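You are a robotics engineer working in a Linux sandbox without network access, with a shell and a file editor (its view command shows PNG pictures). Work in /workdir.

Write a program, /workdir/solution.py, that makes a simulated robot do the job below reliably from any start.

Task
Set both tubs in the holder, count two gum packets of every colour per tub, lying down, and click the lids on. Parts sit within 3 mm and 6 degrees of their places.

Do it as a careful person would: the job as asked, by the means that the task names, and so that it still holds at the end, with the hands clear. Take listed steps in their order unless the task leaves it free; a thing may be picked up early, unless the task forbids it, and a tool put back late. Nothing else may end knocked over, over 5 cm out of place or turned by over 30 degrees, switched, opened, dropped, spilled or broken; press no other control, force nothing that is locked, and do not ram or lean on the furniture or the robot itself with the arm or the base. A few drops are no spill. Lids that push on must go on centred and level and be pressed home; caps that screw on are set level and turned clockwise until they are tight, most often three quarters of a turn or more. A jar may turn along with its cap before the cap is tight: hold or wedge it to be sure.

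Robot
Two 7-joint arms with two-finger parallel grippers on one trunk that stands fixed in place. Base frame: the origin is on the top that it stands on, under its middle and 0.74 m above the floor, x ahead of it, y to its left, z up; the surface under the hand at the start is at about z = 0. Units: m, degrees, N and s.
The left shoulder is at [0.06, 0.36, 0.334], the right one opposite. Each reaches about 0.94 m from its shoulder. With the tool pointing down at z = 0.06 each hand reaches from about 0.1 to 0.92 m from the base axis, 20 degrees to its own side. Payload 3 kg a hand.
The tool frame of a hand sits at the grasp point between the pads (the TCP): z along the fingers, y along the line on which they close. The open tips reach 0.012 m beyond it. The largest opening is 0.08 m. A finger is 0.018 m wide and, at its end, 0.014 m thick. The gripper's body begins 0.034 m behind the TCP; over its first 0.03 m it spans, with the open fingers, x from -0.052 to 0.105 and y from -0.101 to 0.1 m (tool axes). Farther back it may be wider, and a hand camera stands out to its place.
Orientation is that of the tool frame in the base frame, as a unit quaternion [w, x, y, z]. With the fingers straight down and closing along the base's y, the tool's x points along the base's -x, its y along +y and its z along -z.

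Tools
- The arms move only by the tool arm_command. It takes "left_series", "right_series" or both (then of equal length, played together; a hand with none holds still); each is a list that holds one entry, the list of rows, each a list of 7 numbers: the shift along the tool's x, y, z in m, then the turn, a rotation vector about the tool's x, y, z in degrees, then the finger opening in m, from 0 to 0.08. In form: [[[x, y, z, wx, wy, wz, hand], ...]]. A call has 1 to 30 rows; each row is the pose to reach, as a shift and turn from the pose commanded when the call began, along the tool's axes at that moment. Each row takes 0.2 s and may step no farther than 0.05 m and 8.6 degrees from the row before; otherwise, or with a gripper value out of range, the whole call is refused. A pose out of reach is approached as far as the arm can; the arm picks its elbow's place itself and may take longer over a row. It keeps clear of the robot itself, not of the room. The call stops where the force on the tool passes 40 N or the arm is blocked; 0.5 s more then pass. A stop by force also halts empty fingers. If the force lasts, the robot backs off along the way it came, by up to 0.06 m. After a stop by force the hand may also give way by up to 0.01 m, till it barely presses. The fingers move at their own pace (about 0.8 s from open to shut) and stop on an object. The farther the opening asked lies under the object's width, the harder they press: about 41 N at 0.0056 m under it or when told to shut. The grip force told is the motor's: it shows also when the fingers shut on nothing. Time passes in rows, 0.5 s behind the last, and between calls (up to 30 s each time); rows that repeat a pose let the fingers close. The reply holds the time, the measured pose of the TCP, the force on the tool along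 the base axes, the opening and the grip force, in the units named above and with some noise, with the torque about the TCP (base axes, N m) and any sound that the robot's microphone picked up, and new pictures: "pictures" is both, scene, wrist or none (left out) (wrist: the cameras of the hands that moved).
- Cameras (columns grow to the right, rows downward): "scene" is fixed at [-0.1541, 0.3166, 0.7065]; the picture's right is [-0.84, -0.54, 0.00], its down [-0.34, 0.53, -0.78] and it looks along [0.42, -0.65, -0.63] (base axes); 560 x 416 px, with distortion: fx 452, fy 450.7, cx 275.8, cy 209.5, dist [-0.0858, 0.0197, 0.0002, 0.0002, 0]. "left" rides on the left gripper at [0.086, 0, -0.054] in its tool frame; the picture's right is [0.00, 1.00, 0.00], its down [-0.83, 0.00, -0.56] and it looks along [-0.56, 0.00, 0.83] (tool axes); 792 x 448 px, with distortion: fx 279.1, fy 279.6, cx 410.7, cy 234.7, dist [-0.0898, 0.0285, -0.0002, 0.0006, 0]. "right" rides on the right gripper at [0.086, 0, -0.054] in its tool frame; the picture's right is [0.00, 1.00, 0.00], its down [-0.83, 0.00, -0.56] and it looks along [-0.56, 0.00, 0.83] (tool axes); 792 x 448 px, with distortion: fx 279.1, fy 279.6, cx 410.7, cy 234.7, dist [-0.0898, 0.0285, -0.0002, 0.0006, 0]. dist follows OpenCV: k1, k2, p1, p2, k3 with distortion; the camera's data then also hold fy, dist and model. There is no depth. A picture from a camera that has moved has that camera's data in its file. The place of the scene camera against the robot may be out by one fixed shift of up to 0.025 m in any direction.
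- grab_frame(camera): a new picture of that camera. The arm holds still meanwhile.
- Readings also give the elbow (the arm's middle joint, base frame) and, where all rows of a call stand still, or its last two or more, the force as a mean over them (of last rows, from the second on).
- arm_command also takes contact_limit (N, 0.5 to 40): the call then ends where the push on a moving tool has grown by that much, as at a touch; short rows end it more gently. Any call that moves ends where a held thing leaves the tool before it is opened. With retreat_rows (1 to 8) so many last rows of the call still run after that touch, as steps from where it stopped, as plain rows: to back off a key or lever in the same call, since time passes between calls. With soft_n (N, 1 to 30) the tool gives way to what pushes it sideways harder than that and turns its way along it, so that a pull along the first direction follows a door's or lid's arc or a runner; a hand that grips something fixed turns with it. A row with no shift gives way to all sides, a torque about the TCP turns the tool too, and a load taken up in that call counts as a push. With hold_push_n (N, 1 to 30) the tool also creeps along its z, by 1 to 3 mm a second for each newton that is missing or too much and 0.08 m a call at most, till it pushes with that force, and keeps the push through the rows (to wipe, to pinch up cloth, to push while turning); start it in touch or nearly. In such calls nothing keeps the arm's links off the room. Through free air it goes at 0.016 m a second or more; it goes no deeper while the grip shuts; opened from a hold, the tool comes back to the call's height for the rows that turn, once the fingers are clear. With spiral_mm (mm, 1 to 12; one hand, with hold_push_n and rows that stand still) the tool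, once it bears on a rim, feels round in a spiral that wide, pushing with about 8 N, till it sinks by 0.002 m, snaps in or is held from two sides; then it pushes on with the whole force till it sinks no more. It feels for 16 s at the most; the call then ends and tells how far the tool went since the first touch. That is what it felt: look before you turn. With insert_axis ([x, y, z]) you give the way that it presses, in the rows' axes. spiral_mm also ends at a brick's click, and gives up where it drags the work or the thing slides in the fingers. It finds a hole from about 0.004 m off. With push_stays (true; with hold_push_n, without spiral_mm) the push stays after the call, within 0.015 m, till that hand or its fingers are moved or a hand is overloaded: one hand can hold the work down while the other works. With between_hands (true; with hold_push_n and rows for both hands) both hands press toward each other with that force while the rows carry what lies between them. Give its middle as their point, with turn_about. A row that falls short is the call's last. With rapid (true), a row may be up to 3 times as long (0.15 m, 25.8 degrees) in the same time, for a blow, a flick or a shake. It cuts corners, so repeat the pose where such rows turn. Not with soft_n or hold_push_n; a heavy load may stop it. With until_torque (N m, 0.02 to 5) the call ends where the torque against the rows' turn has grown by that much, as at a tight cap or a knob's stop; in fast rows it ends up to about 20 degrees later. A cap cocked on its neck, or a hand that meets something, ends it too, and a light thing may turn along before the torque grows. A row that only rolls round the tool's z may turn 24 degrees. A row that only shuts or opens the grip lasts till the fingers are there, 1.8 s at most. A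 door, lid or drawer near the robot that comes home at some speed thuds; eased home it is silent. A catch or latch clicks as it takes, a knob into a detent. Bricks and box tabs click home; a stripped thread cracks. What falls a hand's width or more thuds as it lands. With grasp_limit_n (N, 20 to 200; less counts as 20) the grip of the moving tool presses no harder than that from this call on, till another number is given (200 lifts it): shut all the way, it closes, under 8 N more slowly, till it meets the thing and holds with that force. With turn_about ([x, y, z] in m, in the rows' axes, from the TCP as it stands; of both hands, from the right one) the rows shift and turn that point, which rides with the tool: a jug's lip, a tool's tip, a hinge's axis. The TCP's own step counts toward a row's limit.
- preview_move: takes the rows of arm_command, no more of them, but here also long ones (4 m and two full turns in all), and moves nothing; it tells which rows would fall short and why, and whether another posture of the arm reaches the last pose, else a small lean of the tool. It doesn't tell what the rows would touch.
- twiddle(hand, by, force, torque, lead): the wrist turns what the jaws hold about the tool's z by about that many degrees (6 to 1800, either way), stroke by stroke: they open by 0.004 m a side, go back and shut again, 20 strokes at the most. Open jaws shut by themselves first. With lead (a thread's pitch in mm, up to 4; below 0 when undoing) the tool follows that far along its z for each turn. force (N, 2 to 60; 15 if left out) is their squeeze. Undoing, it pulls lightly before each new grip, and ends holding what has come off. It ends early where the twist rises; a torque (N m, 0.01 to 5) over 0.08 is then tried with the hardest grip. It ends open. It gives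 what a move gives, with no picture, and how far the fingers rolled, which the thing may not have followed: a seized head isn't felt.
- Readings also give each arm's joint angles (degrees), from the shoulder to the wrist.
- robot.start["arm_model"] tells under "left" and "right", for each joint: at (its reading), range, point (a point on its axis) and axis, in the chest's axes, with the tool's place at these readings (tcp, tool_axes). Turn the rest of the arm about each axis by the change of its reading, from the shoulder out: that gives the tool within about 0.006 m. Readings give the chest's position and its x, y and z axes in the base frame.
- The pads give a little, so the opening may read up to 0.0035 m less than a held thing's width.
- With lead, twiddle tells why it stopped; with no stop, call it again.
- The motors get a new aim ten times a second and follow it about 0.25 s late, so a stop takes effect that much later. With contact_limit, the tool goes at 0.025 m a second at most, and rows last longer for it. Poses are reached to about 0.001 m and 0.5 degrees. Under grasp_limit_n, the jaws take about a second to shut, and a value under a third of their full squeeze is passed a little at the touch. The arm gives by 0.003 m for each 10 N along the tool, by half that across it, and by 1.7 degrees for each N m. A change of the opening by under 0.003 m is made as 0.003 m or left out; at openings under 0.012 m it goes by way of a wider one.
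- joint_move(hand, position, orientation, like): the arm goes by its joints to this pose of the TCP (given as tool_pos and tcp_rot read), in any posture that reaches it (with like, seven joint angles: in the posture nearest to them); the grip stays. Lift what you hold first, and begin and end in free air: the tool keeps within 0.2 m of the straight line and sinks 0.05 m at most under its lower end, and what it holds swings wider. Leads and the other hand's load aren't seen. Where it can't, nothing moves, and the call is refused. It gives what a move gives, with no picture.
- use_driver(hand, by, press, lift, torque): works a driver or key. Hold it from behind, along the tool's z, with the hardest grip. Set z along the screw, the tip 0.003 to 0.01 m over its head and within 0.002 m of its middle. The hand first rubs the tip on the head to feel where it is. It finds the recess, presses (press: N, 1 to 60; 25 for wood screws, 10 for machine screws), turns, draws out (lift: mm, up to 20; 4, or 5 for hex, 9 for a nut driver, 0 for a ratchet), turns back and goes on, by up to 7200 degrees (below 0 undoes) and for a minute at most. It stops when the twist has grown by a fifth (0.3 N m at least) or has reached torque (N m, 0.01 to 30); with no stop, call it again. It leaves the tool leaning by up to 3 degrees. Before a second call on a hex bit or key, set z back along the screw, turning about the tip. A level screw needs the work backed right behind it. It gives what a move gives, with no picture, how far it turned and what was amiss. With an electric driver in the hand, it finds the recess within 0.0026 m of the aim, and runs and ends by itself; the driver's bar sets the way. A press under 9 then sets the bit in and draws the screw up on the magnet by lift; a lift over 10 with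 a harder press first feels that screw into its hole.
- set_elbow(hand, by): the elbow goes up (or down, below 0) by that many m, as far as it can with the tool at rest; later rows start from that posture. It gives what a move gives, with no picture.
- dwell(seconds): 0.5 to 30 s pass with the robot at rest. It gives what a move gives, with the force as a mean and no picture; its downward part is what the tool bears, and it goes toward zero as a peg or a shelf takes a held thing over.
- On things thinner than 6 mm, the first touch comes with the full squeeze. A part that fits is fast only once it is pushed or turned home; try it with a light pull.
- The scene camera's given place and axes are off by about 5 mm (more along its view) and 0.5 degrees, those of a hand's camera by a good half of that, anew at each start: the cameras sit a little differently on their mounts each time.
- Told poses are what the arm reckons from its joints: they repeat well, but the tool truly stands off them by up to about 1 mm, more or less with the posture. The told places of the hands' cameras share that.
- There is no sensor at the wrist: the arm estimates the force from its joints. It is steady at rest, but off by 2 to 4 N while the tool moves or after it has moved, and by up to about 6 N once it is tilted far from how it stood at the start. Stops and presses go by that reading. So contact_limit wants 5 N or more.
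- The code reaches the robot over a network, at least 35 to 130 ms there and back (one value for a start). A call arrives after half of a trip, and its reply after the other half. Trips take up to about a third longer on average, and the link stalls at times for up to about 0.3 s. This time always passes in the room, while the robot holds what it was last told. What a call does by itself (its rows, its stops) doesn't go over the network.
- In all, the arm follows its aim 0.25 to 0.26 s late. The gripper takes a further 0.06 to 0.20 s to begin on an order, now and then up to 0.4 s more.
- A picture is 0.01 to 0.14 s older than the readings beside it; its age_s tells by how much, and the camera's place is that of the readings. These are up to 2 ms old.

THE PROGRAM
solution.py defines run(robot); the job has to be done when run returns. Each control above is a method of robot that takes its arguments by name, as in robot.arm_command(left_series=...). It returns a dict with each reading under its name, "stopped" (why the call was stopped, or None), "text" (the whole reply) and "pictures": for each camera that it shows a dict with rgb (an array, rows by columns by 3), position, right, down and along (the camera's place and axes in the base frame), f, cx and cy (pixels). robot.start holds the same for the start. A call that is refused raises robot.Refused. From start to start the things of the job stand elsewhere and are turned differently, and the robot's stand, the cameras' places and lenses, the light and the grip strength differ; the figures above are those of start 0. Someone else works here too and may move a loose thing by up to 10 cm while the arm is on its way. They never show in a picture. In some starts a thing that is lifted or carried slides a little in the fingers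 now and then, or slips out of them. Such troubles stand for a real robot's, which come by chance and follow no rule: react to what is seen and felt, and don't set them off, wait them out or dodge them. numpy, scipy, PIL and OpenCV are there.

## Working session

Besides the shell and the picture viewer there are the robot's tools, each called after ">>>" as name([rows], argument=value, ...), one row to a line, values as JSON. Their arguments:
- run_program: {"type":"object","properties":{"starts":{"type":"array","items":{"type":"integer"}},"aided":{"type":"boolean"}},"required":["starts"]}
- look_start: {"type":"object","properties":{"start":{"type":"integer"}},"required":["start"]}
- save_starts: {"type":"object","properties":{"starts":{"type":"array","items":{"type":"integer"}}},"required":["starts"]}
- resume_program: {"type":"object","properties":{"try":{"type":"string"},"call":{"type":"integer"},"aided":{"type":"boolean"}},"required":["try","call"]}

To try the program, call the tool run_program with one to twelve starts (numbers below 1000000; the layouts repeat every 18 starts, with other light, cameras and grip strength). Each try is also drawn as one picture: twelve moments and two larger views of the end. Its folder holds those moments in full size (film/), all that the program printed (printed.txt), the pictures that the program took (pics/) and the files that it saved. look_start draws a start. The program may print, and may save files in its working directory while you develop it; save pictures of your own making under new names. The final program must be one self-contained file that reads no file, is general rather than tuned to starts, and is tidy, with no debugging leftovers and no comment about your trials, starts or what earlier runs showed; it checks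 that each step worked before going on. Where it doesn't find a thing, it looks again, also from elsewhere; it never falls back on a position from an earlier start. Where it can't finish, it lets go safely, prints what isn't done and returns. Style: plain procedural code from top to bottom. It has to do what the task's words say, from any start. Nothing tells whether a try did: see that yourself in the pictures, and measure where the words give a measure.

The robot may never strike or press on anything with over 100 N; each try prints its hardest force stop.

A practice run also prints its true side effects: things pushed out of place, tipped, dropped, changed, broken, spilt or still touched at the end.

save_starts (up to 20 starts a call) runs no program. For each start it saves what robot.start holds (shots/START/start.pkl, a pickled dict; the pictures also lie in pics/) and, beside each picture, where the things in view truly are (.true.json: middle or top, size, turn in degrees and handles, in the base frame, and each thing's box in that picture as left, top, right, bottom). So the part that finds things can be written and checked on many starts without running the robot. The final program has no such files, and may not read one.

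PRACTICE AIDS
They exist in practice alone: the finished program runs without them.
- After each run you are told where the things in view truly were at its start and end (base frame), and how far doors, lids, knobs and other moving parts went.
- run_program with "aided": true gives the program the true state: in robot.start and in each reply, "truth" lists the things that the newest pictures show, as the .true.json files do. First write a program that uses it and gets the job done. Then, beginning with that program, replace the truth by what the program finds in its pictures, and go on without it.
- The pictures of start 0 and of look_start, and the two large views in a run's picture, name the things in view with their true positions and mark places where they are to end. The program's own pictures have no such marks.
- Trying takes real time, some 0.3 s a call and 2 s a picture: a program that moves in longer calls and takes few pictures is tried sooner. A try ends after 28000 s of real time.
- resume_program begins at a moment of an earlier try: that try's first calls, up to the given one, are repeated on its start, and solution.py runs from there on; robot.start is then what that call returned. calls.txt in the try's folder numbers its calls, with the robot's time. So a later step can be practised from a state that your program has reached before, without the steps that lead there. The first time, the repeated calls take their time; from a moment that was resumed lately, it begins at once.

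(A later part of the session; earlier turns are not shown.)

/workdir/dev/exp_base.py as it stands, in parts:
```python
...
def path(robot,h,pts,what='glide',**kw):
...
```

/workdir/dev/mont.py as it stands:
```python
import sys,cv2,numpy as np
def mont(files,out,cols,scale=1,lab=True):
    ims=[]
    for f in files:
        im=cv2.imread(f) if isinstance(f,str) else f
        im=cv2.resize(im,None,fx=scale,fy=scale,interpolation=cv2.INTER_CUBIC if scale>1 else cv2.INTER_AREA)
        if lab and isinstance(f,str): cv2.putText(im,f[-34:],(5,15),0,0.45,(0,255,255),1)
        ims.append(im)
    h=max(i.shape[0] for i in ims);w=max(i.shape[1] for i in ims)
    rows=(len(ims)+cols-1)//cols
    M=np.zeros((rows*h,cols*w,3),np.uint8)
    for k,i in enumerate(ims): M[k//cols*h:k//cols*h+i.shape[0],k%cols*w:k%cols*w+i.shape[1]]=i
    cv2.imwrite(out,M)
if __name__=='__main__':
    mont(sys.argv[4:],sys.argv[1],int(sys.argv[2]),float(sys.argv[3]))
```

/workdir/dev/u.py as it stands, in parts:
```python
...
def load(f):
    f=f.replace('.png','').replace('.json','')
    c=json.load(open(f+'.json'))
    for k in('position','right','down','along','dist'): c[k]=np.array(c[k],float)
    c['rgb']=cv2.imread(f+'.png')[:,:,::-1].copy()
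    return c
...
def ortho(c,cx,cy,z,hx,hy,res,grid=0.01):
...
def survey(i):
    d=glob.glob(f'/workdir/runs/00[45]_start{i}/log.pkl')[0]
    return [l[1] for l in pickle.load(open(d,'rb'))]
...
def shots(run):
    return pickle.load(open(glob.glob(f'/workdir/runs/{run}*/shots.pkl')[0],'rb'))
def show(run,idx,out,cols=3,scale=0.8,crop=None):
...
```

```bash
cd /workdir && ls -la . dev runs | head -120 && cat dev/kin.py dev/see0.py dev/u.py
```

```text
.:
total 44
drwxr-xr-x  8 agent agent  4096 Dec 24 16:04 .
drwxr-xr-x 22 root  root   4096 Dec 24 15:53 ..
drwxr-xr-x  2 agent agent  4096 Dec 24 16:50 dev
drwxr-xr-x  2 agent agent  4096 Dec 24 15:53 pics
drwxr-xr-x 33 agent agent  4096 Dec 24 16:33 runs
drwxr-xr-x 20 agent agent  4096 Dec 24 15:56 shots
-rw-r--r--  1 agent agent 10983 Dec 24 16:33 solution.py
drwxr-xr-x  3 agent agent  4096 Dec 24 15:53 start0
drwxr-xr-x  2 agent agent  4096 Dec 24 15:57 v

dev:
total 88
drwxr-xr-x 2 agent agent 4096 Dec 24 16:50 .
drwxr-xr-x 8 agent agent 4096 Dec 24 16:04 ..
-rw-r--r-- 1 agent agent 2646 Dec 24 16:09 exp1.py
-rw-r--r-- 1 agent agent 3974 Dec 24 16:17 exp2.py
-rw-r--r-- 1 agent agent 5413 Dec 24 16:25 exp3.py
-rw-r--r-- 1 agent agent 4540 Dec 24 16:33 exp4.py
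-rw-r--r-- 1 agent agent 2897 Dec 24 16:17 exp_base.py
-rw-r--r-- 1 agent agent 3546 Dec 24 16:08 kin.py
-rw-r--r-- 1 agent agent  487 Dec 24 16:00 lay.py
-rw-r--r-- 1 agent agent  734 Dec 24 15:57 mont.py
-rw-r--r-- 1 agent agent 3735 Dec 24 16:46 see0.py
-rw-r--r-- 1 agent agent  688 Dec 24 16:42 t_col.py
-rw-r--r-- 1 agent agent 1647 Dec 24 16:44 t_col2.py
-rw-r--r-- 1 agent agent 1843 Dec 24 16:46 t_dims.py
-rw-r--r-- 1 agent agent 3726 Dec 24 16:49 t_dims2.py
-rw-r--r-- 1 agent agent 2289 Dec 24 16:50 t_dims3.py
-rw-r--r-- 1 agent agent  754 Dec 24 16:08 t_kin.py
-rw-r--r-- 1 agent agent 1111 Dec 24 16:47 t_pad.py
-rw-r--r-- 1 agent agent 2755 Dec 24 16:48 t_pad2.py
-rw-r--r-- 1 agent agent 2512 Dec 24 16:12 u.py

runs:
total 132
drwxr-xr-x 33 agent agent 4096 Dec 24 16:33 .
drwxr-xr-x  8 agent agent 4096 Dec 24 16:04 ..
drwxr-xr-x  3 agent agent 4096 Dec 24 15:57 002_start5
drwxr-xr-x  4 agent agent 4096 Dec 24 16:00 003_start5
drwxr-xr-x  4 agent agent 4096 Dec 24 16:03 004_start0
drwxr-xr-x  4 agent agent 4096 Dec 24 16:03 004_start1
drwxr-xr-x  4 agent agent 4096 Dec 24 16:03 004_start2
drwxr-xr-x  4 agent agent 4096 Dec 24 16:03 004_start3
drwxr-xr-x  4 agent agent 4096 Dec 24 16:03 004_start4
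drwxr-xr-x  4 agent agent 4096 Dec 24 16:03 004_start5
drwxr-xr-x  4 agent agent 4096 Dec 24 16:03 004_start6
drwxr-xr-x  4 agent agent 4096 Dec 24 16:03 004_start7
drwxr-xr-x  4 agent agent 4096 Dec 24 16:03 004_start8
drwxr-xr-x  4 agent agent 4096 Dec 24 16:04 005_start10
drwxr-xr-x  4 agent agent 4096 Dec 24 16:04 005_start11
drwxr-xr-x  4 agent agent 4096 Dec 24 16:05 005_start12
drwxr-xr-x  4 agent agent 4096 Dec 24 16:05 005_start13
drwxr-xr-x  4 agent agent 4096 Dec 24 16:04 005_start14
drwxr-xr-x  4 agent agent 4096 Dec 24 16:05 005_start15
drwxr-xr-x  4 agent agent 4096 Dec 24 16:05 005_start16
drwxr-xr-x  4 agent agent 4096 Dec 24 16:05 005_start17
drwxr-xr-x  4 agent agent 4096 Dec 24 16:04 005_start9
drwxr-xr-x  4 agent agent 4096 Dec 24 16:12 006_start5
drwxr-xr-x  4 agent agent 4096 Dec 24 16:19 007_start5
drwxr-xr-x  4 agent agent 4096 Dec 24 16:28 008_start23
drwxr-xr-x  4 agent agent 4096 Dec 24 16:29 008_start41
drwxr-xr-x  4 agent agent 4096 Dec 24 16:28 008_start5
drwxr-xr-x  4 agent agent 4096 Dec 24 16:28 008_start59
drwxr-xr-x  4 agent agent 4096 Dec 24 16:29 008_start77
drwxr-xr-x  4 agent agent 4096 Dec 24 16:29 008_start95
drwxr-xr-x  4 agent agent 4096 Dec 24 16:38 009_start23
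drwxr-xr-x  4 agent agent 4096 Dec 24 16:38 009_start41
drwxr-xr-x  4 agent agent 4096 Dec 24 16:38 009_start5
import numpy as np
from scipy.spatial.transform import Rotation

LINK_A = (0, 0, 0, 0.0825, -0.0825, 0, 0.088)
LINK_D = (0.333, 0, 0.316, 0, 0.384, 0, 0)
LINK_TWIST = (0, -90, 90, 90, -90, 90, 90)
WRIST_TO_TCP = 0.207
ARM_FOOT = {"left": np.array([0.06, 0.36, 0.001]), "right": np.array([0.06, -0.36, 0.001])}
JOINT_SIGN = {"left": np.array([-1, 1, -1, -1, -1, -1, -1]), "right": np.array([1, 1, 1, -1, 1, -1, 1])}
JOINT_ZERO = {"left": np.array([0, 0, 0, 0, 0, 180, -45]), "right": np.array([0, 0, 0, 0, 0, 180, 45])}
JOINT_LOW = np.array([-164, -99, -164, 6, -164, -33, -209])
JOINT_HIGH = np.array([164, 99, 164, 174, 164, 179, 119])

def frame(axis="z", degrees=0.0, shift=(0, 0, 0)):
    a = np.radians(np.asarray(degrees, float))
    T = np.zeros(a.shape + (4, 4)) + np.eye(4)
    i, j = {"x": (1, 2), "y": (2, 0), "z": (0, 1)}[axis]
    T[..., i, i] = T[..., j, j] = np.cos(a)
    T[..., j, i] = np.sin(a)
    T[..., i, j] = -np.sin(a)
    T[..., :3, 3] = shift
    return T

def moved(x=0.0, y=0.0, z=0.0):
    return frame(shift=(x, y, z))

def link_step(k, angle):
    return frame("x", LINK_TWIST[k], (LINK_A[k], 0, 0)) @ frame("z", angle, (0, 0, LINK_D[k]))

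def flange_to_tool(hand):
    return frame("z", 180 - JOINT_ZERO[hand][6], (0, 0, WRIST_TO_TCP))

def link_frames(hand, joints):
    angles = np.atleast_2d(joints) * JOINT_SIGN[hand] + JOINT_ZERO[hand]
    frames = [np.broadcast_to(moved(*ARM_FOOT[hand]), (len(angles), 4, 4))]
    for k in range(7):
        frames.append(frames[-1] @ link_step(k, angles[:, k]))
    frames.append(frames[-1] @ flange_to_tool(hand))
    return frames

def postures(hand, tool, rolls=None):
    """All joint angles that give this tool pose, for a sweep of the last joint."""
    rolls = np.arange(-204.0, 115, 3) if rolls is None else np.atleast_1d(rolls)
    q7 = np.repeat(rolls, 2) * JOINT_SIGN[hand][6] + JOINT_ZERO[hand][6]
    wrist = tool @ np.linalg.inv(flange_to_tool(hand)) @ np.linalg.inv(link_step(6, q7))
    back = ARM_FOOT[hand] + (0, 0, LINK_D[0]) - wrist[:, :3, 3]
    back = np.einsum("nji,nj->ni", wrist[:, :3, :3], back)
    upper, fore, offset = LINK_D[2], LINK_D[4], LINK_A[3]
    a, b = np.hypot(upper, offset), np.hypot(fore, offset)
    with np.errstate(invalid="ignore"):
        inner = np.arccos((a * a + b * b - (back ** 2).sum(1)) / (2 * a * b))
        q4 = inner - np.pi - np.arctan2(offset, upper) - np.arctan2(offset, fore)
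        along = -fore - upper * np.cos(q4) + offset * np.sin(q4)
        across = offset - offset * np.cos(q4) - upper * np.sin(q4)
        spread = np.arccos(along / np.hypot(back[:, 0], back[:, 1]))
    q6 = np.arctan2(back[:, 0], back[:, 1]) + spread * np.tile([1, -1], len(rolls))
    q5 = np.arctan2(back[:, 2] * across, (back[:, 0] * np.cos(q6) - back[:, 1] * np.sin(q6)) * across)
    ok = np.isfinite(q5)
    q4, q5, q6 = np.degrees([q4[ok], q5[ok], q6[ok]])
    R = wrist[ok, :3, :3] @ (link_step(3, q4) @ link_step(4, q5) @ link_step(5, q6))[:, :3, :3].transpose(0, 2, 1)
    found = []
    for s in (1, -1):
        q1, q2, q3 = np.degrees([np.arctan2(s * R[:, 1, 2], s * R[:, 0, 2]), s * np.arccos(np.clip(R[:, 2, 2], -1, 1)),
                                 np.arctan2(s * R[:, 2, 1], -s * R[:, 2, 0])])
        found.append(np.stack([q1, q2, q3, q4, q5, q6, q7[ok]], 1))
    joints = (np.concatenate(found) - JOINT_ZERO[hand]) * JOINT_SIGN[hand]
    middle = (JOINT_LOW + JOINT_HIGH) / 2
    joints = (joints - middle + 180) % 360 - 180 + middle
    return joints[((joints > JOINT_LOW) & (joints < JOINT_HIGH)).all(1)]
import cv2
from scipy.optimize import least_squares

MOUNT = {"left": np.eye(4), "right": np.eye(4)}

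def apply(pose, points):
    return np.asarray(points) @ pose[:3, :3].T + pose[:3, 3]

def nudge(change):
    pose = moved(*np.asarray(change[:3]) / 1000)
    pose[:3, :3] = Rotation.from_rotvec(change[3:], degrees=True).as_matrix()
    return pose

def prism(length, width, low, high, corner=0.0):
    turn = np.radians(np.arange(0, 91, 22.5))
    arc = np.c_[length / 2 - corner + corner * np.cos(turn), width / 2 - corner + corner * np.sin(turn)]
    ring = np.unique(np.concatenate([arc * (sx, sy) for sx in (1, -1) for sy in (1, -1)]).round(5), axis=0)
    return np.concatenate([np.c_[ring, np.full(len(ring), z)] for z in {low, high}])

def make_view(hand, picture):
    eye = moved(*picture["position"])
    eye[:3, :3] = Rotation.from_matrix(np.array([picture[k] for k in ("right", "down", "along")]).T).as_matrix()
    light = np.log(cv2.GaussianBlur(picture["rgb"].astype(np.float32), (0, 0), 0.8) + 4)
    tone = np.dstack([light[..., 0] - light[..., 1], light[..., 1] - light[..., 2], light.mean(2)])
    return {"hand": hand, "eye": eye, "tone": tone, "focus": np.array([picture["f"], picture["fy"]]),
            "middle": np.array([picture["cx"], picture["cy"]]), "dist": picture["dist"]}

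def bearings(view, points):
    local = apply(np.linalg.inv(view["eye"] @ MOUNT[view["hand"]]), points)
    return local[..., :2] / np.maximum(local[..., 2:], 1e-3)

def pixels(view, points):
    x, y = np.moveaxis(bearings(view, points).clip(-9, 9), -1, 0)
    k1, k2, p1, p2, k3 = view["dist"]
    r = x * x + y * y
    gain = 1 + r * (k1 + r * (k2 + r * k3))
    bent = np.stack([x * gain + 2 * p1 * x * y + p2 * (r + 2 * x * x), y * gain + p1 * (r + 2 * y * y) + 2 * p2 * x * y], -1)
    return bent * view["focus"] + view["middle"]

def tones(view, at):
    at = at.astype(np.float32)
    return cv2.remap(view["tone"], at[..., 0], at[..., 1], cv2.INTER_LINEAR, borderValue=(np.nan,) * 3)

def match_outline(view, pose, shape, cue, reach):
    flat = bearings(view, apply(pose, shape))
    hull = cv2.convexHull(flat.astype(np.float32), returnPoints=False)[:, 0]
    points, along = [], []
    for i, j in zip(hull, np.roll(hull, -1)):
        count = int(min(np.linalg.norm(flat[j] - flat[i]) * view["focus"][0] / 3, 60))
        points += [shape[i] + (shape[j] - shape[i]) * k / (count + 1) for k in range(1, count + 1)]
        along += [(shape[j] - shape[i]) * 1e-3] * count
    points, along = np.reshape(points, (-1, 3)), np.reshape(along, (-1, 3))
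    at = pixels(view, apply(pose, points))
    ahead = pixels(view, apply(pose, points + along)) - at
    ahead /= np.linalg.norm(ahead, axis=1, keepdims=True) + 1e-12
    inward = np.c_[-ahead[:, 1], ahead[:, 0]]
    steps = np.arange(-reach - 1.5, reach + 1.6, 0.5)
    profile = sum(tones(view, (at + side * ahead)[:, None] + steps[:, None] * inward[:, None]) for side in (-1.5, 0, 1.5)) @ cue / 3
    rise = profile[:, 4:] - profile[:, :-4]
    seen = np.isfinite(rise).all(1)
    points, at, inward, rise = points[seen], at[seen], inward[seen], rise[seen]
    steps = steps[2:-2]
    peak = np.argmax((rise * (1 - 0.3 * (steps / reach) ** 2))[:, 1:-1], 1) + 1
    before, top, after = (rise[np.arange(len(peak)), peak + k] for k in (-1, 0, 1))
    offset = steps[peak] + 0.25 * ((after - before) / np.maximum(2 * top - before - after, 1e-6)).clip(-1, 1)
    return {"view": view, "points": points, "inward": inward, "target": at + offset[:, None] * inward, "weight": top.clip(0, 1)}

def outline_errors(matches, pose):
    return np.concatenate([((pixels(m["view"], apply(pose, m["points"])) - m["target"]) * m["inward"]).sum(1) * m["weight"] for m in matches])
import numpy as np,cv2,json,glob,pickle,sys
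sys.path.insert(0,'/workdir/dev')
from mont import mont
def load(f):
    f=f.replace('.png','').replace('.json','')
    c=json.load(open(f+'.json'))
    for k in('position','right','down','along','dist'): c[k]=np.array(c[k],float)
    c['rgb']=cv2.imread(f+'.png')[:,:,::-1].copy()
    return c
def proj(c,P):
    d=np.asarray(P,float)-c['position']
    z=d@c['along']; x=d@c['right']/z; y=d@c['down']/z
    k1,k2,p1,p2,k3=c['dist']; r=x*x+y*y; g=1+r*(k1+r*(k2+r*k3))
    u=x*g+2*p1*x*y+p2*(r+2*x*x); v=y*g+p1*(r+2*y*y)+2*p2*x*y
    out=np.stack([c['f']*u+c['cx'],c['fy']*v+c['cy']],-1)
    out[z<0.01]=-1e4
    return out
def ray(c,uv):
    K=np.array([[c['f'],0,c['cx']],[0,c['fy'],c['cy']],[0,0,1]])
    n=cv2.undistortPointsIter(np.array(uv,float).reshape(-1,1,2),K,c['dist'],None,None,(3,40,1e-9)).reshape(-1,2)
    d=n[:,:1]*c['right']+n[:,1:]*c['down']+c['along']
    return d/np.linalg.norm(d,axis=1)[:,None]
def ortho(c,cx,cy,z,hx,hy,res,grid=0.01):
    # up=+x, left=+y
    xs=cx+hx-np.arange(int(2*hx/res))*res; ys=cy+hy-np.arange(int(2*hy/res))*res
    P=np.stack([*np.meshgrid(xs,ys,indexing='ij'),np.full((len(xs),len(ys)),z)],-1)
    uv=proj(c,P).astype(np.float32)
    im=cv2.remap(c['rgb'][:,:,::-1].copy(),uv[...,0],uv[...,1],cv2.INTER_CUBIC)
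    if grid:
        for x in np.arange(np.ceil(xs[-1]/grid),np.floor(xs[0]/grid)+1)*grid:
            r=int(round((xs[0]-x)/res)); im[min(r,len(xs)-1),::6]=(255,0,0); cv2.putText(im,'%d'%round(x*1000),(0,r),0,0.35,(255,255,0),1)
        for y in np.arange(np.ceil(ys[-1]/grid),np.floor(ys[0]/grid)+1)*grid:
            r=int(round((ys[0]-y)/res)); im[::6,min(r,len(ys)-1)]=(255,0,0); cv2.putText(im,'%d'%round(y*1000),(r,10),0,0.35,(255,255,0),1)
    return im
def survey(i):
    d=glob.glob(f'/workdir/runs/00[45]_start{i}/log.pkl')[0]
    return [l[1] for l in pickle.load(open(d,'rb'))]
def truth(i):
    return json.load(open(f'/workdir/shots/{i%18}/pics/000_scene.true.json'))['things']
def shots(run):
    return pickle.load(open(glob.glob(f'/workdir/runs/{run}*/shots.pkl')[0],'rb'))
def show(run,idx,out,cols=3,scale=0.8,crop=None):
    S=shots(run);ims=[]
    for k in idx:
        im=S[k][2]['rgb'][:,:,::-1].copy()
        if crop: im=im[crop[1]:crop[3],crop[0]:crop[2]].copy()
        im=cv2.resize(im,None,fx=scale,fy=scale,interpolation=cv2.INTER_CUBIC if scale>1 else cv2.INTER_AREA)
        cv2.putText(im,f'{k} {S[k][0]}',(5,15),0,0.5,(0,255,255),1); ims.append(im)
    mont(ims,out,cols)
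```

```bash
cd /workdir && cat dev/exp_base.py dev/t_dims3.py; cat dev/exp3.py | head -150
```

```text
import pickle,time
S={'aim':{}}
LOG=open('log.txt','w')
def log(*a): print(*a,file=LOG,flush=True)
def down(x,y,z,yaw,pitch=0,roll=0):
    return frame('z',yaw,(x,y,z))@frame('y',180)@frame('y',pitch)@frame('x',roll)
def pose(h):
    r=S['r']; q=r[h+'_tcp_rot']; T=moved(*r[h+'_tool_pos']); T[:3,:3]=Rotation.from_quat([*q[1:],q[0]]).as_matrix(); return T
def note(h,r,what):
    S['r']=r; T=pose(h); A=S['aim'][h]
    extra={k[:30]:str(v)[:60] for k,v in r.items() if k not in KEYS and not k.startswith(('left_','right_','right j','left j','stop'))}
    if what!='glide' or extra or r['stopped']: log(what,h,r['t'],r[h+'_tool_pos'],'F',r[h+'_ft_force'],'op',r[h+'_opening'],r[h+'_gripper_force'],(r['stopped'] or '')[:70],extra)
    if 0: log(what,h,'t',r['t'],'p',r[h+'_tool_pos'],'err',np.round((T-A)[:3,3]*1000,1),np.round(Rotation.from_matrix(T[:3,:3]@A[:3,:3].T).as_rotvec(degrees=True),2),'F',r[h+'_ft_force'],'op',r[h+'_opening'],r[h+'_gripper_force'],'q',r[h+'_joint angles'],r['stopped'],{k:v for k,v in r.items() if k not in KEYS and not k.startswith(('left_','right_','right j','left j'))})
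    if r['stopped'] or any('out of reach' in k for k in r): S['aim'][h]=T
KEYS=('text','t','pictures','truth','stopped','chest position','chest axes')
def glide(robot,h,T,op,step=0.04,rest=0,what='glide',**kw):
    A=S['aim'][h]; D=np.linalg.inv(A)@T; d=D[:3,3]; w=Rotation.from_matrix(D[:3,:3]).as_rotvec(degrees=True)
    n=int(max(np.linalg.norm(d)/step,np.linalg.norm(w)/8))+1
    rows=[[*(d*min(k,n)/n),*(w*min(k,n)/n),op] for k in range(1,n+1+rest)]
    r=robot.arm_command(**{h+'_series':[rows]},**kw); S['aim'][h]=T; note(h,r,what); return r
def jmove(robot,h,T,like=None):
    q0=np.array(S['r'][h+'_joint angles'])
    if like is None:
        Q=postures(h,T); like=Q[np.argmin(((Q-q0)**2).sum(1)*0.2+Q[:,2]**2+Q[:,4]**2*.3)]
    q=Rotation.from_matrix(T[:3,:3]).as_quat(); t=time.time()
    r=robot.joint_move(hand=h,position=T[:3,3].tolist(),orientation=[q[3],*q[:3]],like=np.array(like).tolist())
    if 0: log('  like',np.round(like,1),'real',round(time.time()-t,1))
    S['aim'][h]=T; note(h,r,'glide'); return r
SHOTS=[]
def shot(robot,h,tag):
    r=robot.grab_frame(camera=h); SHOTS.append((tag,h,r['pictures'][h],r.get('truth'),S['r'][h+'_opening']))
    pickle.dump(SHOTS,open('shots.pkl','wb')); return r
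def begin(robot):
    S['r']=robot.start
    for h in('left','right'): S['aim'][h]=pose(h)

def path(robot,h,pts,what='glide',**kw):
    A=S['aim'][h]; rows=[]; last=A
    for T,op,step in pts:
        n=int(np.linalg.norm((T-last)[:3,3])/step)+1
        for k in range(1,n+1):
            M=T.copy(); M[:3,3]=last[:3,3]+(T-last)[:3,3]*k/n; D=np.linalg.inv(A)@M
            rows.append([*D[:3,3],*Rotation.from_matrix(D[:3,:3]).as_rotvec(degrees=True),op])
        last=T
    r=robot.arm_command(**{h+'_series':[rows]},**kw); S['aim'][h]=last; note(h,r,what); return r
import sys; sys.path.insert(0,'dev')
from u import *
exec(open('dev/kin.py').read()); exec(open('dev/see0.py').read())
np.set_printoptions(precision=2,suppress=True,linewidth=170)
PAD=np.array([(x,y,z) for x in(-9.45,9.45) for y in(41,48.93) for z in(-4.85,9.1)])/1000
def sviews(i):
    out=[]
    for h,p,pos,q,j in pickle.load(open(glob.glob(f'runs/00[45]_start{i}/log.pkl')[0],'rb')):
        v=make_view(h,p); T=moved(*pos); T[:3,:3]=Rotation.from_quat([*q[1:],q[0]]).as_matrix(); v['tool']=T; out.append(v)
    return out
def calibrate(h,V):
    x=np.zeros(6)
    for reach in(16,8,4,2):
        MOUNT[h]=nudge(x); ms=[match_outline(v,v['tool'],PAD*(1,s,1),np.array([0,0,-2.5]),reach) for v in V if v['hand']==h for s in(1,-1)]
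        for m in ms: m['weight']=m['weight']*(abs(m['points'][:,1])>0.042)
        def f(x): MOUNT[h]=nudge(x); return np.concatenate([outline_errors([m],m['view']['tool']) for m in ms]+[x/(2.5,2.5,2.5,.03,.03,.1)])
        x=least_squares(f,x,loss='soft_l1',f_scale=1).x
    MOUNT[h]=nudge(x); return x
V=sviews(5); print(calibrate('right',V),calibrate('left',V))
pics=[load(f) for f in sorted(glob.glob('runs/003_start5/pics/0[0-9][1-9]_right.png')+glob.glob('runs/003_start5/pics/020_right.png'))]
S6=shots('006'); S9=shots('009_start5')
near=[make_view('right',p) for p in pics]+[make_view('right',S6[k][2]) for k in (0,7,14,19,24,29,34,39,44)]

box=lambda L,W,a,b: np.array([(x*L/2,y*W/2,z) for x in(1,-1) for y in(1,-1) for z in(a,b)])
WOOD=np.array([10,10,0.])
def fit(v,T0,sh,cue):
    x=np.zeros(4)
    P=lambda x:T0@nudge([x[0],x[1],x[3],0,0,x[2]])
    for reach in(8,4,2,2):
        m=[match_outline(v,P(x),sh,cue,reach)]
        if len(m[0]['points'])<40: return '          -           '
        r=least_squares(lambda x:np.r_[outline_errors(m,P(x)),x*(.01,.01,.01,ZP)],x,loss='cauchy',f_scale=0.5); x=r.x
    return '%5.1f %5.1f %5.1f (%.2f)'%(*((P(x)-T0)[:3,3]*1000),np.median(abs(r.fun)))
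for ZP in (100,0.01):
  for v in near+V:
    print(v['hand'][0],v['eye'][:3,3],v['eye'][:3,2].round(1),fit(v,frame('z',90,(.2705,-.0298,0)),box(.212,.086,0,.02),WOOD),'|',fit(v,frame('z',91,(.292,.2254,0)),np.r_[box(.188,.146,0,.008),box(.188,.128,0,.014)],WOOD),'|',fit(v,frame('z',94,(.143,.054,0)),box(.06,.04,.016,.016)[::2],np.array([-2.,0,0])))
import os
def inside(r,py): log('   ',sorted([(round(t['centre'][2]*1000),round((t['centre'][0]-.2705)*1000),round((t['centre'][1]-py)*1000),int(t['yaw']),t['tilt']) for t in r['truth'] if abs(t['centre'][1]-py)<0.045 and abs(t['centre'][0]-.27)<.04]))
def lowest(u,th,op=0.012,m=0.002):
    s=np.linspace(-0.012,0.034,24); h=op/2+0.014+(s+0.012)*10/46
    pts=np.concatenate([np.c_[h,s],np.c_[-h,s],np.c_[np.linspace(-.1,.1,200),np.full(200,.034)]])
    c,n=np.cos(np.radians(th)),np.sin(np.radians(th))
    y=u+pts[:,0]*c+pts[:,1]*n; z=-pts[:,0]*n+pts[:,1]*c
    hit=((y>0.036-m)&((y<0.039+m)|(pts[:,1]<0.0339)))|(y<-0.036+m)
    return 0.074+m-z[hit].min()
def run(robot):
    K=int(os.getcwd().split('start')[-1])//18
    begin(robot)
    for h in('left','right'):
        T=S['aim'][h].copy();T[2,3]=0.38;glide(robot,h,T,0.08)
    jmove(robot,'left',down(0.3,0.7,0.35,50))
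    HX,HY=0.2705,-0.0305
    h='right'
    for (x,y,a),py in(((0.473,-0.271,-84+180),HY-0.052),((0.362,0.022,-7),HY+0.052)):
        jmove(robot,h,down(x,y,0.30,a))
        glide(robot,h,down(x,y,0.052,a),0.08,step=0.03)
        glide(robot,h,S['aim'][h],0.0,grasp_limit_n=20)
        glide(robot,h,down(x,y,0.16,a),0.0)
        jmove(robot,h,down(HX,py,0.16,90))
        glide(robot,h,down(HX,py,0.08,90),0.0,rest=2)
        glide(robot,h,down(HX,py,0.052,90),0.0,contact_limit=8,what='insert')
        glide(robot,h,S['aim'][h],0.08)
        glide(robot,h,down(HX,py,0.2,90),0.08)
    py=HY+0.052
    jmove(robot,h,down(HX,py,0.14,0))
    glide(robot,h,down(HX,py,0.14,0),0.028)
    packs=[(0.331,0.249,1),(0.331,0.203,1),(0.332,0.157,1),(0.253,0.248,1),(0.253,0.202,1),(0.254,0.156,1),(0.330,0.295,1),(0.252,0.294,1)]
    for k,(x,y,a) in enumerate(packs):
        glide(robot,h,down(x,y,0.13,a),0.028)
        glide(robot,h,down(x,y,0.034,a),0.028,step=0.025)
        glide(robot,h,S['aim'][h],0.0)
        glide(robot,h,down(x,y,0.13,a),0.0)
        glide(robot,h,down(HX,py,0.13,0),0.0)
        if K<4:
            th=(30,22,38,12)[K]
            c=(0.021,0.0,-0.021)[k%3] if k<6 else (0.012,-0.012)[k-6]
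            if c>0.005: th=-min(th,25)
            u=c+0.015*np.sin(np.radians(th))
            z=max(lowest(u,th),0.046+0.008*(k//3))
            P=lambda dz: down(HX,py+u,z+dz,0,roll=th)
            log('lean',th,round(u,4),round(z,4))
            glide(robot,h,P(0.05),0.0)
            glide(robot,h,P(0),0.0,step=0.015,rest=1,what='at')
            r=glide(robot,h,P(0),0.012,rest=2); 
            glide(robot,h,P(0.05),0.012)
        else:
            if K==4: seq=[('sweep',1,0),('nudge',1,1),('nudge',-1,1),('sweep',1,1),('nudge',1,2),('nudge',-1,2),('nudge',1,2),('nudge',-1,2)]
            else: seq=[('nudge',1,0),('nudge',-1,0),('spread',1,0),('nudge',-1,1),('nudge',1,1),('spread',1,1),('nudge',-1,2),('nudge',1,2)]
            how,s,layer=seq[k]
            z=0.0412+0.008*layer
            P=lambda dy,dz=0: down(HX,py+s*dy,z+dz,0)
            y0={'nudge':0.008 if layer==0 else 0.007,'sweep':0.010+0.003*layer,'spread':0.0095}[how]
            if K==5 and how=='nudge' and layer and s>0: y0=0.005
            if how=='spread':
                r=path(robot,h,[(P(0,0.02),0,0.025),(P(0,0.001),0,0.01),(P(-0.010,0.001),0,0.004),(P(0.010,0.001),0,0.004),(P(y0),0,0.01)],what='spread')
            else:
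                r=path(robot,h,[(P(y0-0.001,0.02),0,0.025),(P(y0),0,0.006)],what='lower')
            r=glide(robot,h,S['aim'][h],0.0115,rest=2); inside(r,py)
            if how=='nudge':
                r=path(robot,h,[(P(y0,0.012),0.0115,0.02),(P(0.0,0.012),0.0115,0.02),(P(0.0,0.012),0,0.02),(P(-0.013,0.012),0,0.02),(P(-0.013,0.012),0,0.02),(P(-0.013,-0.001),0,0.01),(P(-0.013,-0.001),0,0.01),(P(0.003,-0.001),0,0.004)],what='nudge')
            else:
                r=path(robot,h,[(P(0.003),0.0115,0.004),(P(0.003),0.016,0.004),(P(-0.004),0.016,0.004)],what='sweep')
            glide(robot,h,P(0,0.05),0.012)
        r=glide(robot,h,down(HX,py,0.13,0),0.028,pictures='wrist'); inside(r,py); SHOTS.append(('in',h,r['pictures'][h],r['truth'],0.028))
    x,y,a=0.140,0.0585,94
    glide(robot,h,down(HX,py,0.17,0),0.08)
    glide(robot,h,down(x+0.05,y,0.17,a),0.08)
    glide(robot,h,down(x,y,0.17,a),0.08)
    glide(robot,h,down(x,y,0.10,a),0.08,rest=2); shot(robot,h,'lid hover')
    glide(robot,h,down(x,y,0.03,a),0.08,rest=2); shot(robot,h,'lid low')
    glide(robot,h,down(x,y,0.016+0.002*(K%3),a),0.08,contact_limit=6,what='lid down')
    glide(robot,h,S['aim'][h],0.0,what='close',grasp_limit_n=40); shot(robot,h,'lid closed')
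    glide(robot,h,down(x,y,0.13,a),0.0,rest=2); shot(robot,h,'lid held')
    glide(robot,h,down(HX,py,0.13,90),0.0)
    glide(robot,h,down(HX,py,0.105,90),0.0,rest=2); shot(robot,h,'lid over')
    glide(robot,h,down(HX,py,0.065,90),0.0,contact_limit=5,what='lid touch',step=0.002); shot(robot,h,'lid touch')
    for k in range(9):
        T=S['aim'][h].copy();T[2,3]-=0.0015
        r=glide(robot,h,T,0.0,rest=2,what='press')
        if r[h+'_ft_force'][2]>28: break
    log(r['text'])
    shot(robot,h,'lid pressed')
    T=S['aim'][h].copy();T[2,3]+=0.025
    r=glide(robot,h,T,0.0,rest=2,what='pull',step=0.003); inside(r,py); shot(robot,h,'lid pulled')
    glide(robot,h,down(HX,py,0.065,90),0.0,contact_limit=5,what='lid touch',step=0.002)
    glide(robot,h,S['aim'][h],0.08)
    glide(robot,h,down(HX,py,0.17,90),0.08,rest=2); r=shot(robot,h,'lid on'); inside(r,py)
```

View /workdir/start0/pics/000_scene.png

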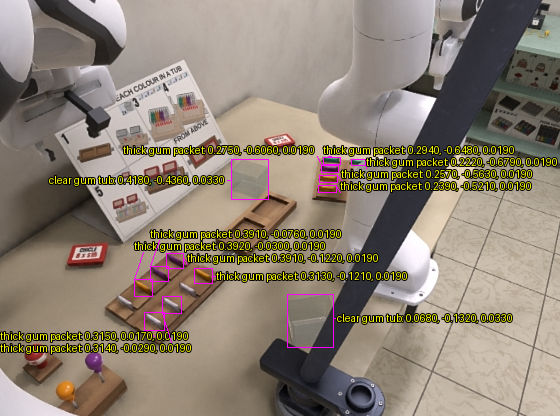

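```bash
cd /workdir && cat dev/exp4.py; cat dev/mont.py dev/lay.py; ls v | head -80; python3 -c "
import json
for t in json.load(open('shots/0/pics/000_scene.true.json'))['things']: print(t)
" | head -8
```

```text
import os
def inside(r,py): log('   ',sorted([(round((t['centre'][1]-py)*1000),round((t['centre'][0]-.2705)*1000),round(t['centre'][2]*1000),int(t['yaw']),t['tilt']) for t in r['truth'] if abs(t['centre'][1]-py)<0.045 and abs(t['centre'][0]-.27)<.04]))
def run(robot):
    K=int(os.getcwd().split('start')[-1])//18
    begin(robot)
    for h in('left','right'):
        T=S['aim'][h].copy();T[2,3]=0.38;glide(robot,h,T,0.08)
    jmove(robot,'left',down(0.3,0.7,0.35,50))
    HX,HY=0.2705,-0.0305
    h='right'
    if K==1:
        for y,z in((0.036,0.2),(-0.06,0.15),(0.03,0.15),(0.12,0.15),(0.03,0.25),(-0.07,0.25)):
            jmove(robot,h,down(0.46+0.45*(z-0.1),y,z+0.03,0,pitch=-10)); glide(robot,h,S['aim'][h],0.08,rest=1); shot(robot,h,'card')
    for (x,y,a),py in(((0.473,-0.271,-84+180),HY-0.052),((0.362,0.022,-7),HY+0.052)):
        jmove(robot,h,down(x,y,0.30,a))
        glide(robot,h,down(x,y,0.052,a),0.08,step=0.03)
        glide(robot,h,S['aim'][h],0.0,grasp_limit_n=20)
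        glide(robot,h,down(x,y,0.16,a),0.0)
        jmove(robot,h,down(HX,py,0.16,90))
        glide(robot,h,down(HX,py,0.08,90),0.0,rest=2)
        glide(robot,h,down(HX,py,0.052,90),0.0,contact_limit=8,what='insert')
        glide(robot,h,S['aim'][h],0.08)
        glide(robot,h,down(HX,py,0.2,90),0.08)
    py=HY+0.052
    jmove(robot,h,down(HX,py,0.14,0))
    glide(robot,h,down(HX,py,0.14,0),0.028)
    packs=[(0.331,0.249,1),(0.331,0.203,1),(0.332,0.157,1),(0.253,0.248,1),(0.253,0.202,1),(0.254,0.156,1),(0.330,0.295,1),(0.285,-0.229,-10)]
    A=0.007; zg=(0.034,0.036,0.034,0.032)[K%4]
    seq=[(A,),(-.004,A),(-.004,A),(-.004,A,-A),(.004,-A),(.004,-A),(.004,-A,A),(-.004,)]
    for k,(x,y,a) in enumerate(packs):
        if k==7: jmove(robot,h,down(x,y,0.13,a))
        glide(robot,h,down(x,y,0.13,a),0.028)
        glide(robot,h,down(x,y,zg,a),0.028,step=0.025)
        glide(robot,h,S['aim'][h],0.0)
        glide(robot,h,down(x,y,0.13,a),0.0)
        if k==7: jmove(robot,h,down(HX,py,0.13,0))
        glide(robot,h,down(HX,py+seq[k][0],0.115,0),0.0,rest=2); shot(robot,h,'over')
        P=lambda dy,dz=0: down(HX,py+dy,0.0475+dz,0)
        r=path(robot,h,[(P(seq[k][0],0.02),0,0.02),(P(seq[k][0]),0,0.007)]+[(P(d),0,0.004) for d in seq[k][1:]]+[(P(seq[k][-1]),0,1)],what='lower')
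        r=glide(robot,h,S['aim'][h],0.0115,rest=2); inside(r,py)
        r=glide(robot,h,P(seq[k][-1],0.07),0.0115)
        r=glide(robot,h,down(HX,py,0.13,0),0.028,pictures='wrist'); inside(r,py); SHOTS.append(('in',h,r['pictures'][h],r['truth'],0.028))
    for (x,y,a),py in(((0.143,0.054,94),HY+0.052),((0.399,-0.411,27),HY-0.052)):
        glide(robot,h,down(*S['aim'][h][:2,3],0.2,0),0.08)
        jmove(robot,h,down(x,y,0.17,a))
        glide(robot,h,down(x,y,0.10,a),0.08,rest=2); shot(robot,h,'lid hover')
        glide(robot,h,down(x,y,0.03,a),0.08,rest=2)
        glide(robot,h,down(x,y,(0.015,0.018)[K%2],a),0.08,contact_limit=6,what='lid down')
        glide(robot,h,S['aim'][h],0.0,what='close',grasp_limit_n=(200,30)[K//2%2]); shot(robot,h,'lid closed')
        glide(robot,h,down(x,y,0.13,a),0.0,rest=2); shot(robot,h,'lid held')
        jmove(robot,h,down(HX,py,0.13,90))
        glide(robot,h,down(HX,py,0.105,90),0.0,rest=2); shot(robot,h,'lid over')
        glide(robot,h,down(HX,py,0.075,90),0.0,contact_limit=5,what='lid touch',step=0.002); shot(robot,h,'lid touch')
        if py<HY:
            glide(robot,h,S['aim'][h],0.08); glide(robot,h,down(HX,py,0.13,90),0.08,rest=2); shot(robot,h,'lid loose')
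            glide(robot,h,S['aim'][h],0.0)
            glide(robot,h,down(HX,py,0.11,90),0.0)
            glide(robot,h,down(HX,py,0.08,90),0.0,contact_limit=5,what='tip touch',step=0.002)
        for k in range(10):
            T=S['aim'][h].copy();T[2,3]-=0.0015
            r=glide(robot,h,T,0.0,rest=2,what='press')
            if r[h+'_ft_force'][2]>30: break
        shot(robot,h,'lid pressed')
        if py>HY:
            T=S['aim'][h].copy();T[2,3]+=0.02
            r=glide(robot,h,T,0.0,rest=2,what='pull',step=0.003); inside(r,py); shot(robot,h,'lid pulled')
            glide(robot,h,down(HX,py,0.075,90),0.0,contact_limit=5,what='lid touch',step=0.002)
            glide(robot,h,S['aim'][h],0.08)
        glide(robot,h,down(HX,py,0.17,90),0.08,rest=2); r=shot(robot,h,'lid on'); inside(r,py)
    jmove(robot,h,down(HX+0.0,HY,0.17,0,pitch=0)); glide(robot,h,down(HX+0.1,HY,0.13,180,pitch=-10)@frame('z',0),0.08,rest=2) if 0 else 0
    glide(robot,h,down(HX-0.06,HY,0.13,0,pitch=-15),0.08,rest=2); shot(robot,h,'side')
import sys,cv2,numpy as np
def mont(files,out,cols,scale=1,lab=True):
    ims=[]
    for f in files:
        im=cv2.imread(f) if isinstance(f,str) else f
        im=cv2.resize(im,None,fx=scale,fy=scale,interpolation=cv2.INTER_CUBIC if scale>1 else cv2.INTER_AREA)
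        if lab and isinstance(f,str): cv2.putText(im,f[-34:],(5,15),0,0.45,(0,255,255),1)
        ims.append(im)
    h=max(i.shape[0] for i in ims);w=max(i.shape[1] for i in ims)
    rows=(len(ims)+cols-1)//cols
    M=np.zeros((rows*h,cols*w,3),np.uint8)
    for k,i in enumerate(ims): M[k//cols*h:k//cols*h+i.shape[0],k%cols*w:k%cols*w+i.shape[1]]=i
    cv2.imwrite(out,M)
if __name__=='__main__':
    mont(sys.argv[4:],sys.argv[1],int(sys.argv[2]),float(sys.argv[3]))
import json,numpy as np
for i in range(18):
    t=json.load(open(f'shots/{i}/pics/000_scene.true.json'))['things']
    P=np.array([x['centre'][:2] for x in t if 'packet' in x['name']])
    T=np.array([x['centre'][:2] for x in t if 'packet' not in x['name']])
    dl=np.hypot(*(P-[.06,.36]).T); dr=np.hypot(*(P-[.06,-.36]).T)
    bad=[(tuple(p.tolist()),round(a,2),round(b,2)) for p,a,b in zip(P,dl.tolist(),dr.tolist()) if not(.25<a<.72 or .25<b<.72)]
    print(i,P.min(0),P.max(0),bad)
a.png
b.png
c.png
{'name': 'clear gum tub', 'centre': [0.068, -0.132, 0.033], 'size': [0.078, 0.058, 0.066], 'yaw': -137.0, 'tilt': 0, 'foot_top_z': [0.0, 0.066], 'box': [287, 294, 333, 347]}
{'name': 'thick gum packet', 'centre': [0.167, -0.552, 0.019], 'size': [0.046, 0.021, 0.008], 'yaw': 23.0, 'tilt': 90, 'foot_top_z': [0.008, 0.029]}
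{'name': 'thick gum packet', 'centre': [0.185, -0.594, 0.019], 'size': [0.046, 0.021, 0.008], 'yaw': 23.0, 'tilt': 90, 'foot_top_z': [0.008, 0.029]}
{'name': 'thick gum packet', 'centre': [0.313, -0.121, 0.019], 'size': [0.046, 0.021, 0.008], 'yaw': -1.0, 'tilt': 90, 'foot_top_z': [0.008, 0.029], 'box': [194, 268, 212, 283]}
{'name': 'thick gum packet', 'centre': [0.392, -0.03, 0.019], 'size': [0.046, 0.021, 0.008], 'yaw': -1.0, 'tilt': 90, 'foot_top_z': [0.008, 0.029], 'box': [134, 279, 152, 296]}
{'name': 'thick gum packet', 'centre': [0.391, -0.076, 0.019], 'size': [0.046, 0.021, 0.008], 'yaw': -1.0, 'tilt': 90, 'foot_top_z': [0.008, 0.029], 'box': [150, 266, 168, 281]}
{'name': 'thick gum packet', 'centre': [0.391, -0.122, 0.019], 'size': [0.046, 0.021, 0.008], 'yaw': -1.0, 'tilt': 90, 'foot_top_z': [0.008, 0.029], 'box': [166, 253, 183, 268]}
{'name': 'thick gum packet', 'centre': [0.315, 0.017, 0.019], 'size': [0.046, 0.021, 0.008], 'yaw': -1.0, 'tilt': 90, 'foot_top_z': [0.008, 0.029], 'box': [144, 312, 164, 330]}
```

```bash
cd /workdir && python3 - <<'E'
import sys; sys.path.insert(0,'dev')
from u import *
S=shots('009_start23')
print([(k,s[0]) for k,s in enumerate(S)])
show('009_start23',[0,4,5,2],'v/a.png',cols=2,scale=1)
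ims=[]
for i in range(18):
    V=survey(i); acc=np.array([ortho(c,0.35,-0.1,0.01,0.45,0.8,0.003,0) for c in V]).astype(float)
    acc[acc.sum(-1)==0]=np.nan
    import warnings; warnings.simplefilter('ignore')
    m=np.nan_to_num(np.nanmedian(acc,0)).astype(np.uint8); cv2.putText(m,str(i),(5,20),0,0.7,(0,255,255),2); ims.append(m)
mont(ims,'v/b.png',3)
E
```

```text
[(0, 'card'), (1, 'card'), (2, 'card'), (3, 'card'), (4, 'card'), (5, 'card'), (6, 'over'), (7, 'in'), (8, 'over'), (9, 'in'), (10, 'over'), (11, 'in'), (12, 'over'), (13, 'in'), (14, 'over'), (15, 'in'), (16, 'over'), (17, 'in'), (18, 'over'), (19, 'in'), (20, 'over'), (21, 'in'), (22, 'lid hover'), (23, 'lid closed'), (24, 'lid held'), (25, 'lid over'), (26, 'lid touch'), (27, 'lid pressed'), (28, 'lid pulled'), (29, 'lid on'), (30, 'lid hover'), (31, 'lid closed'), (32, 'lid held'), (33, 'lid over'), (34, 'lid touch'), (35, 'lid loose'), (36, 'lid pressed'), (37, 'lid on'), (38, 'side')]
```

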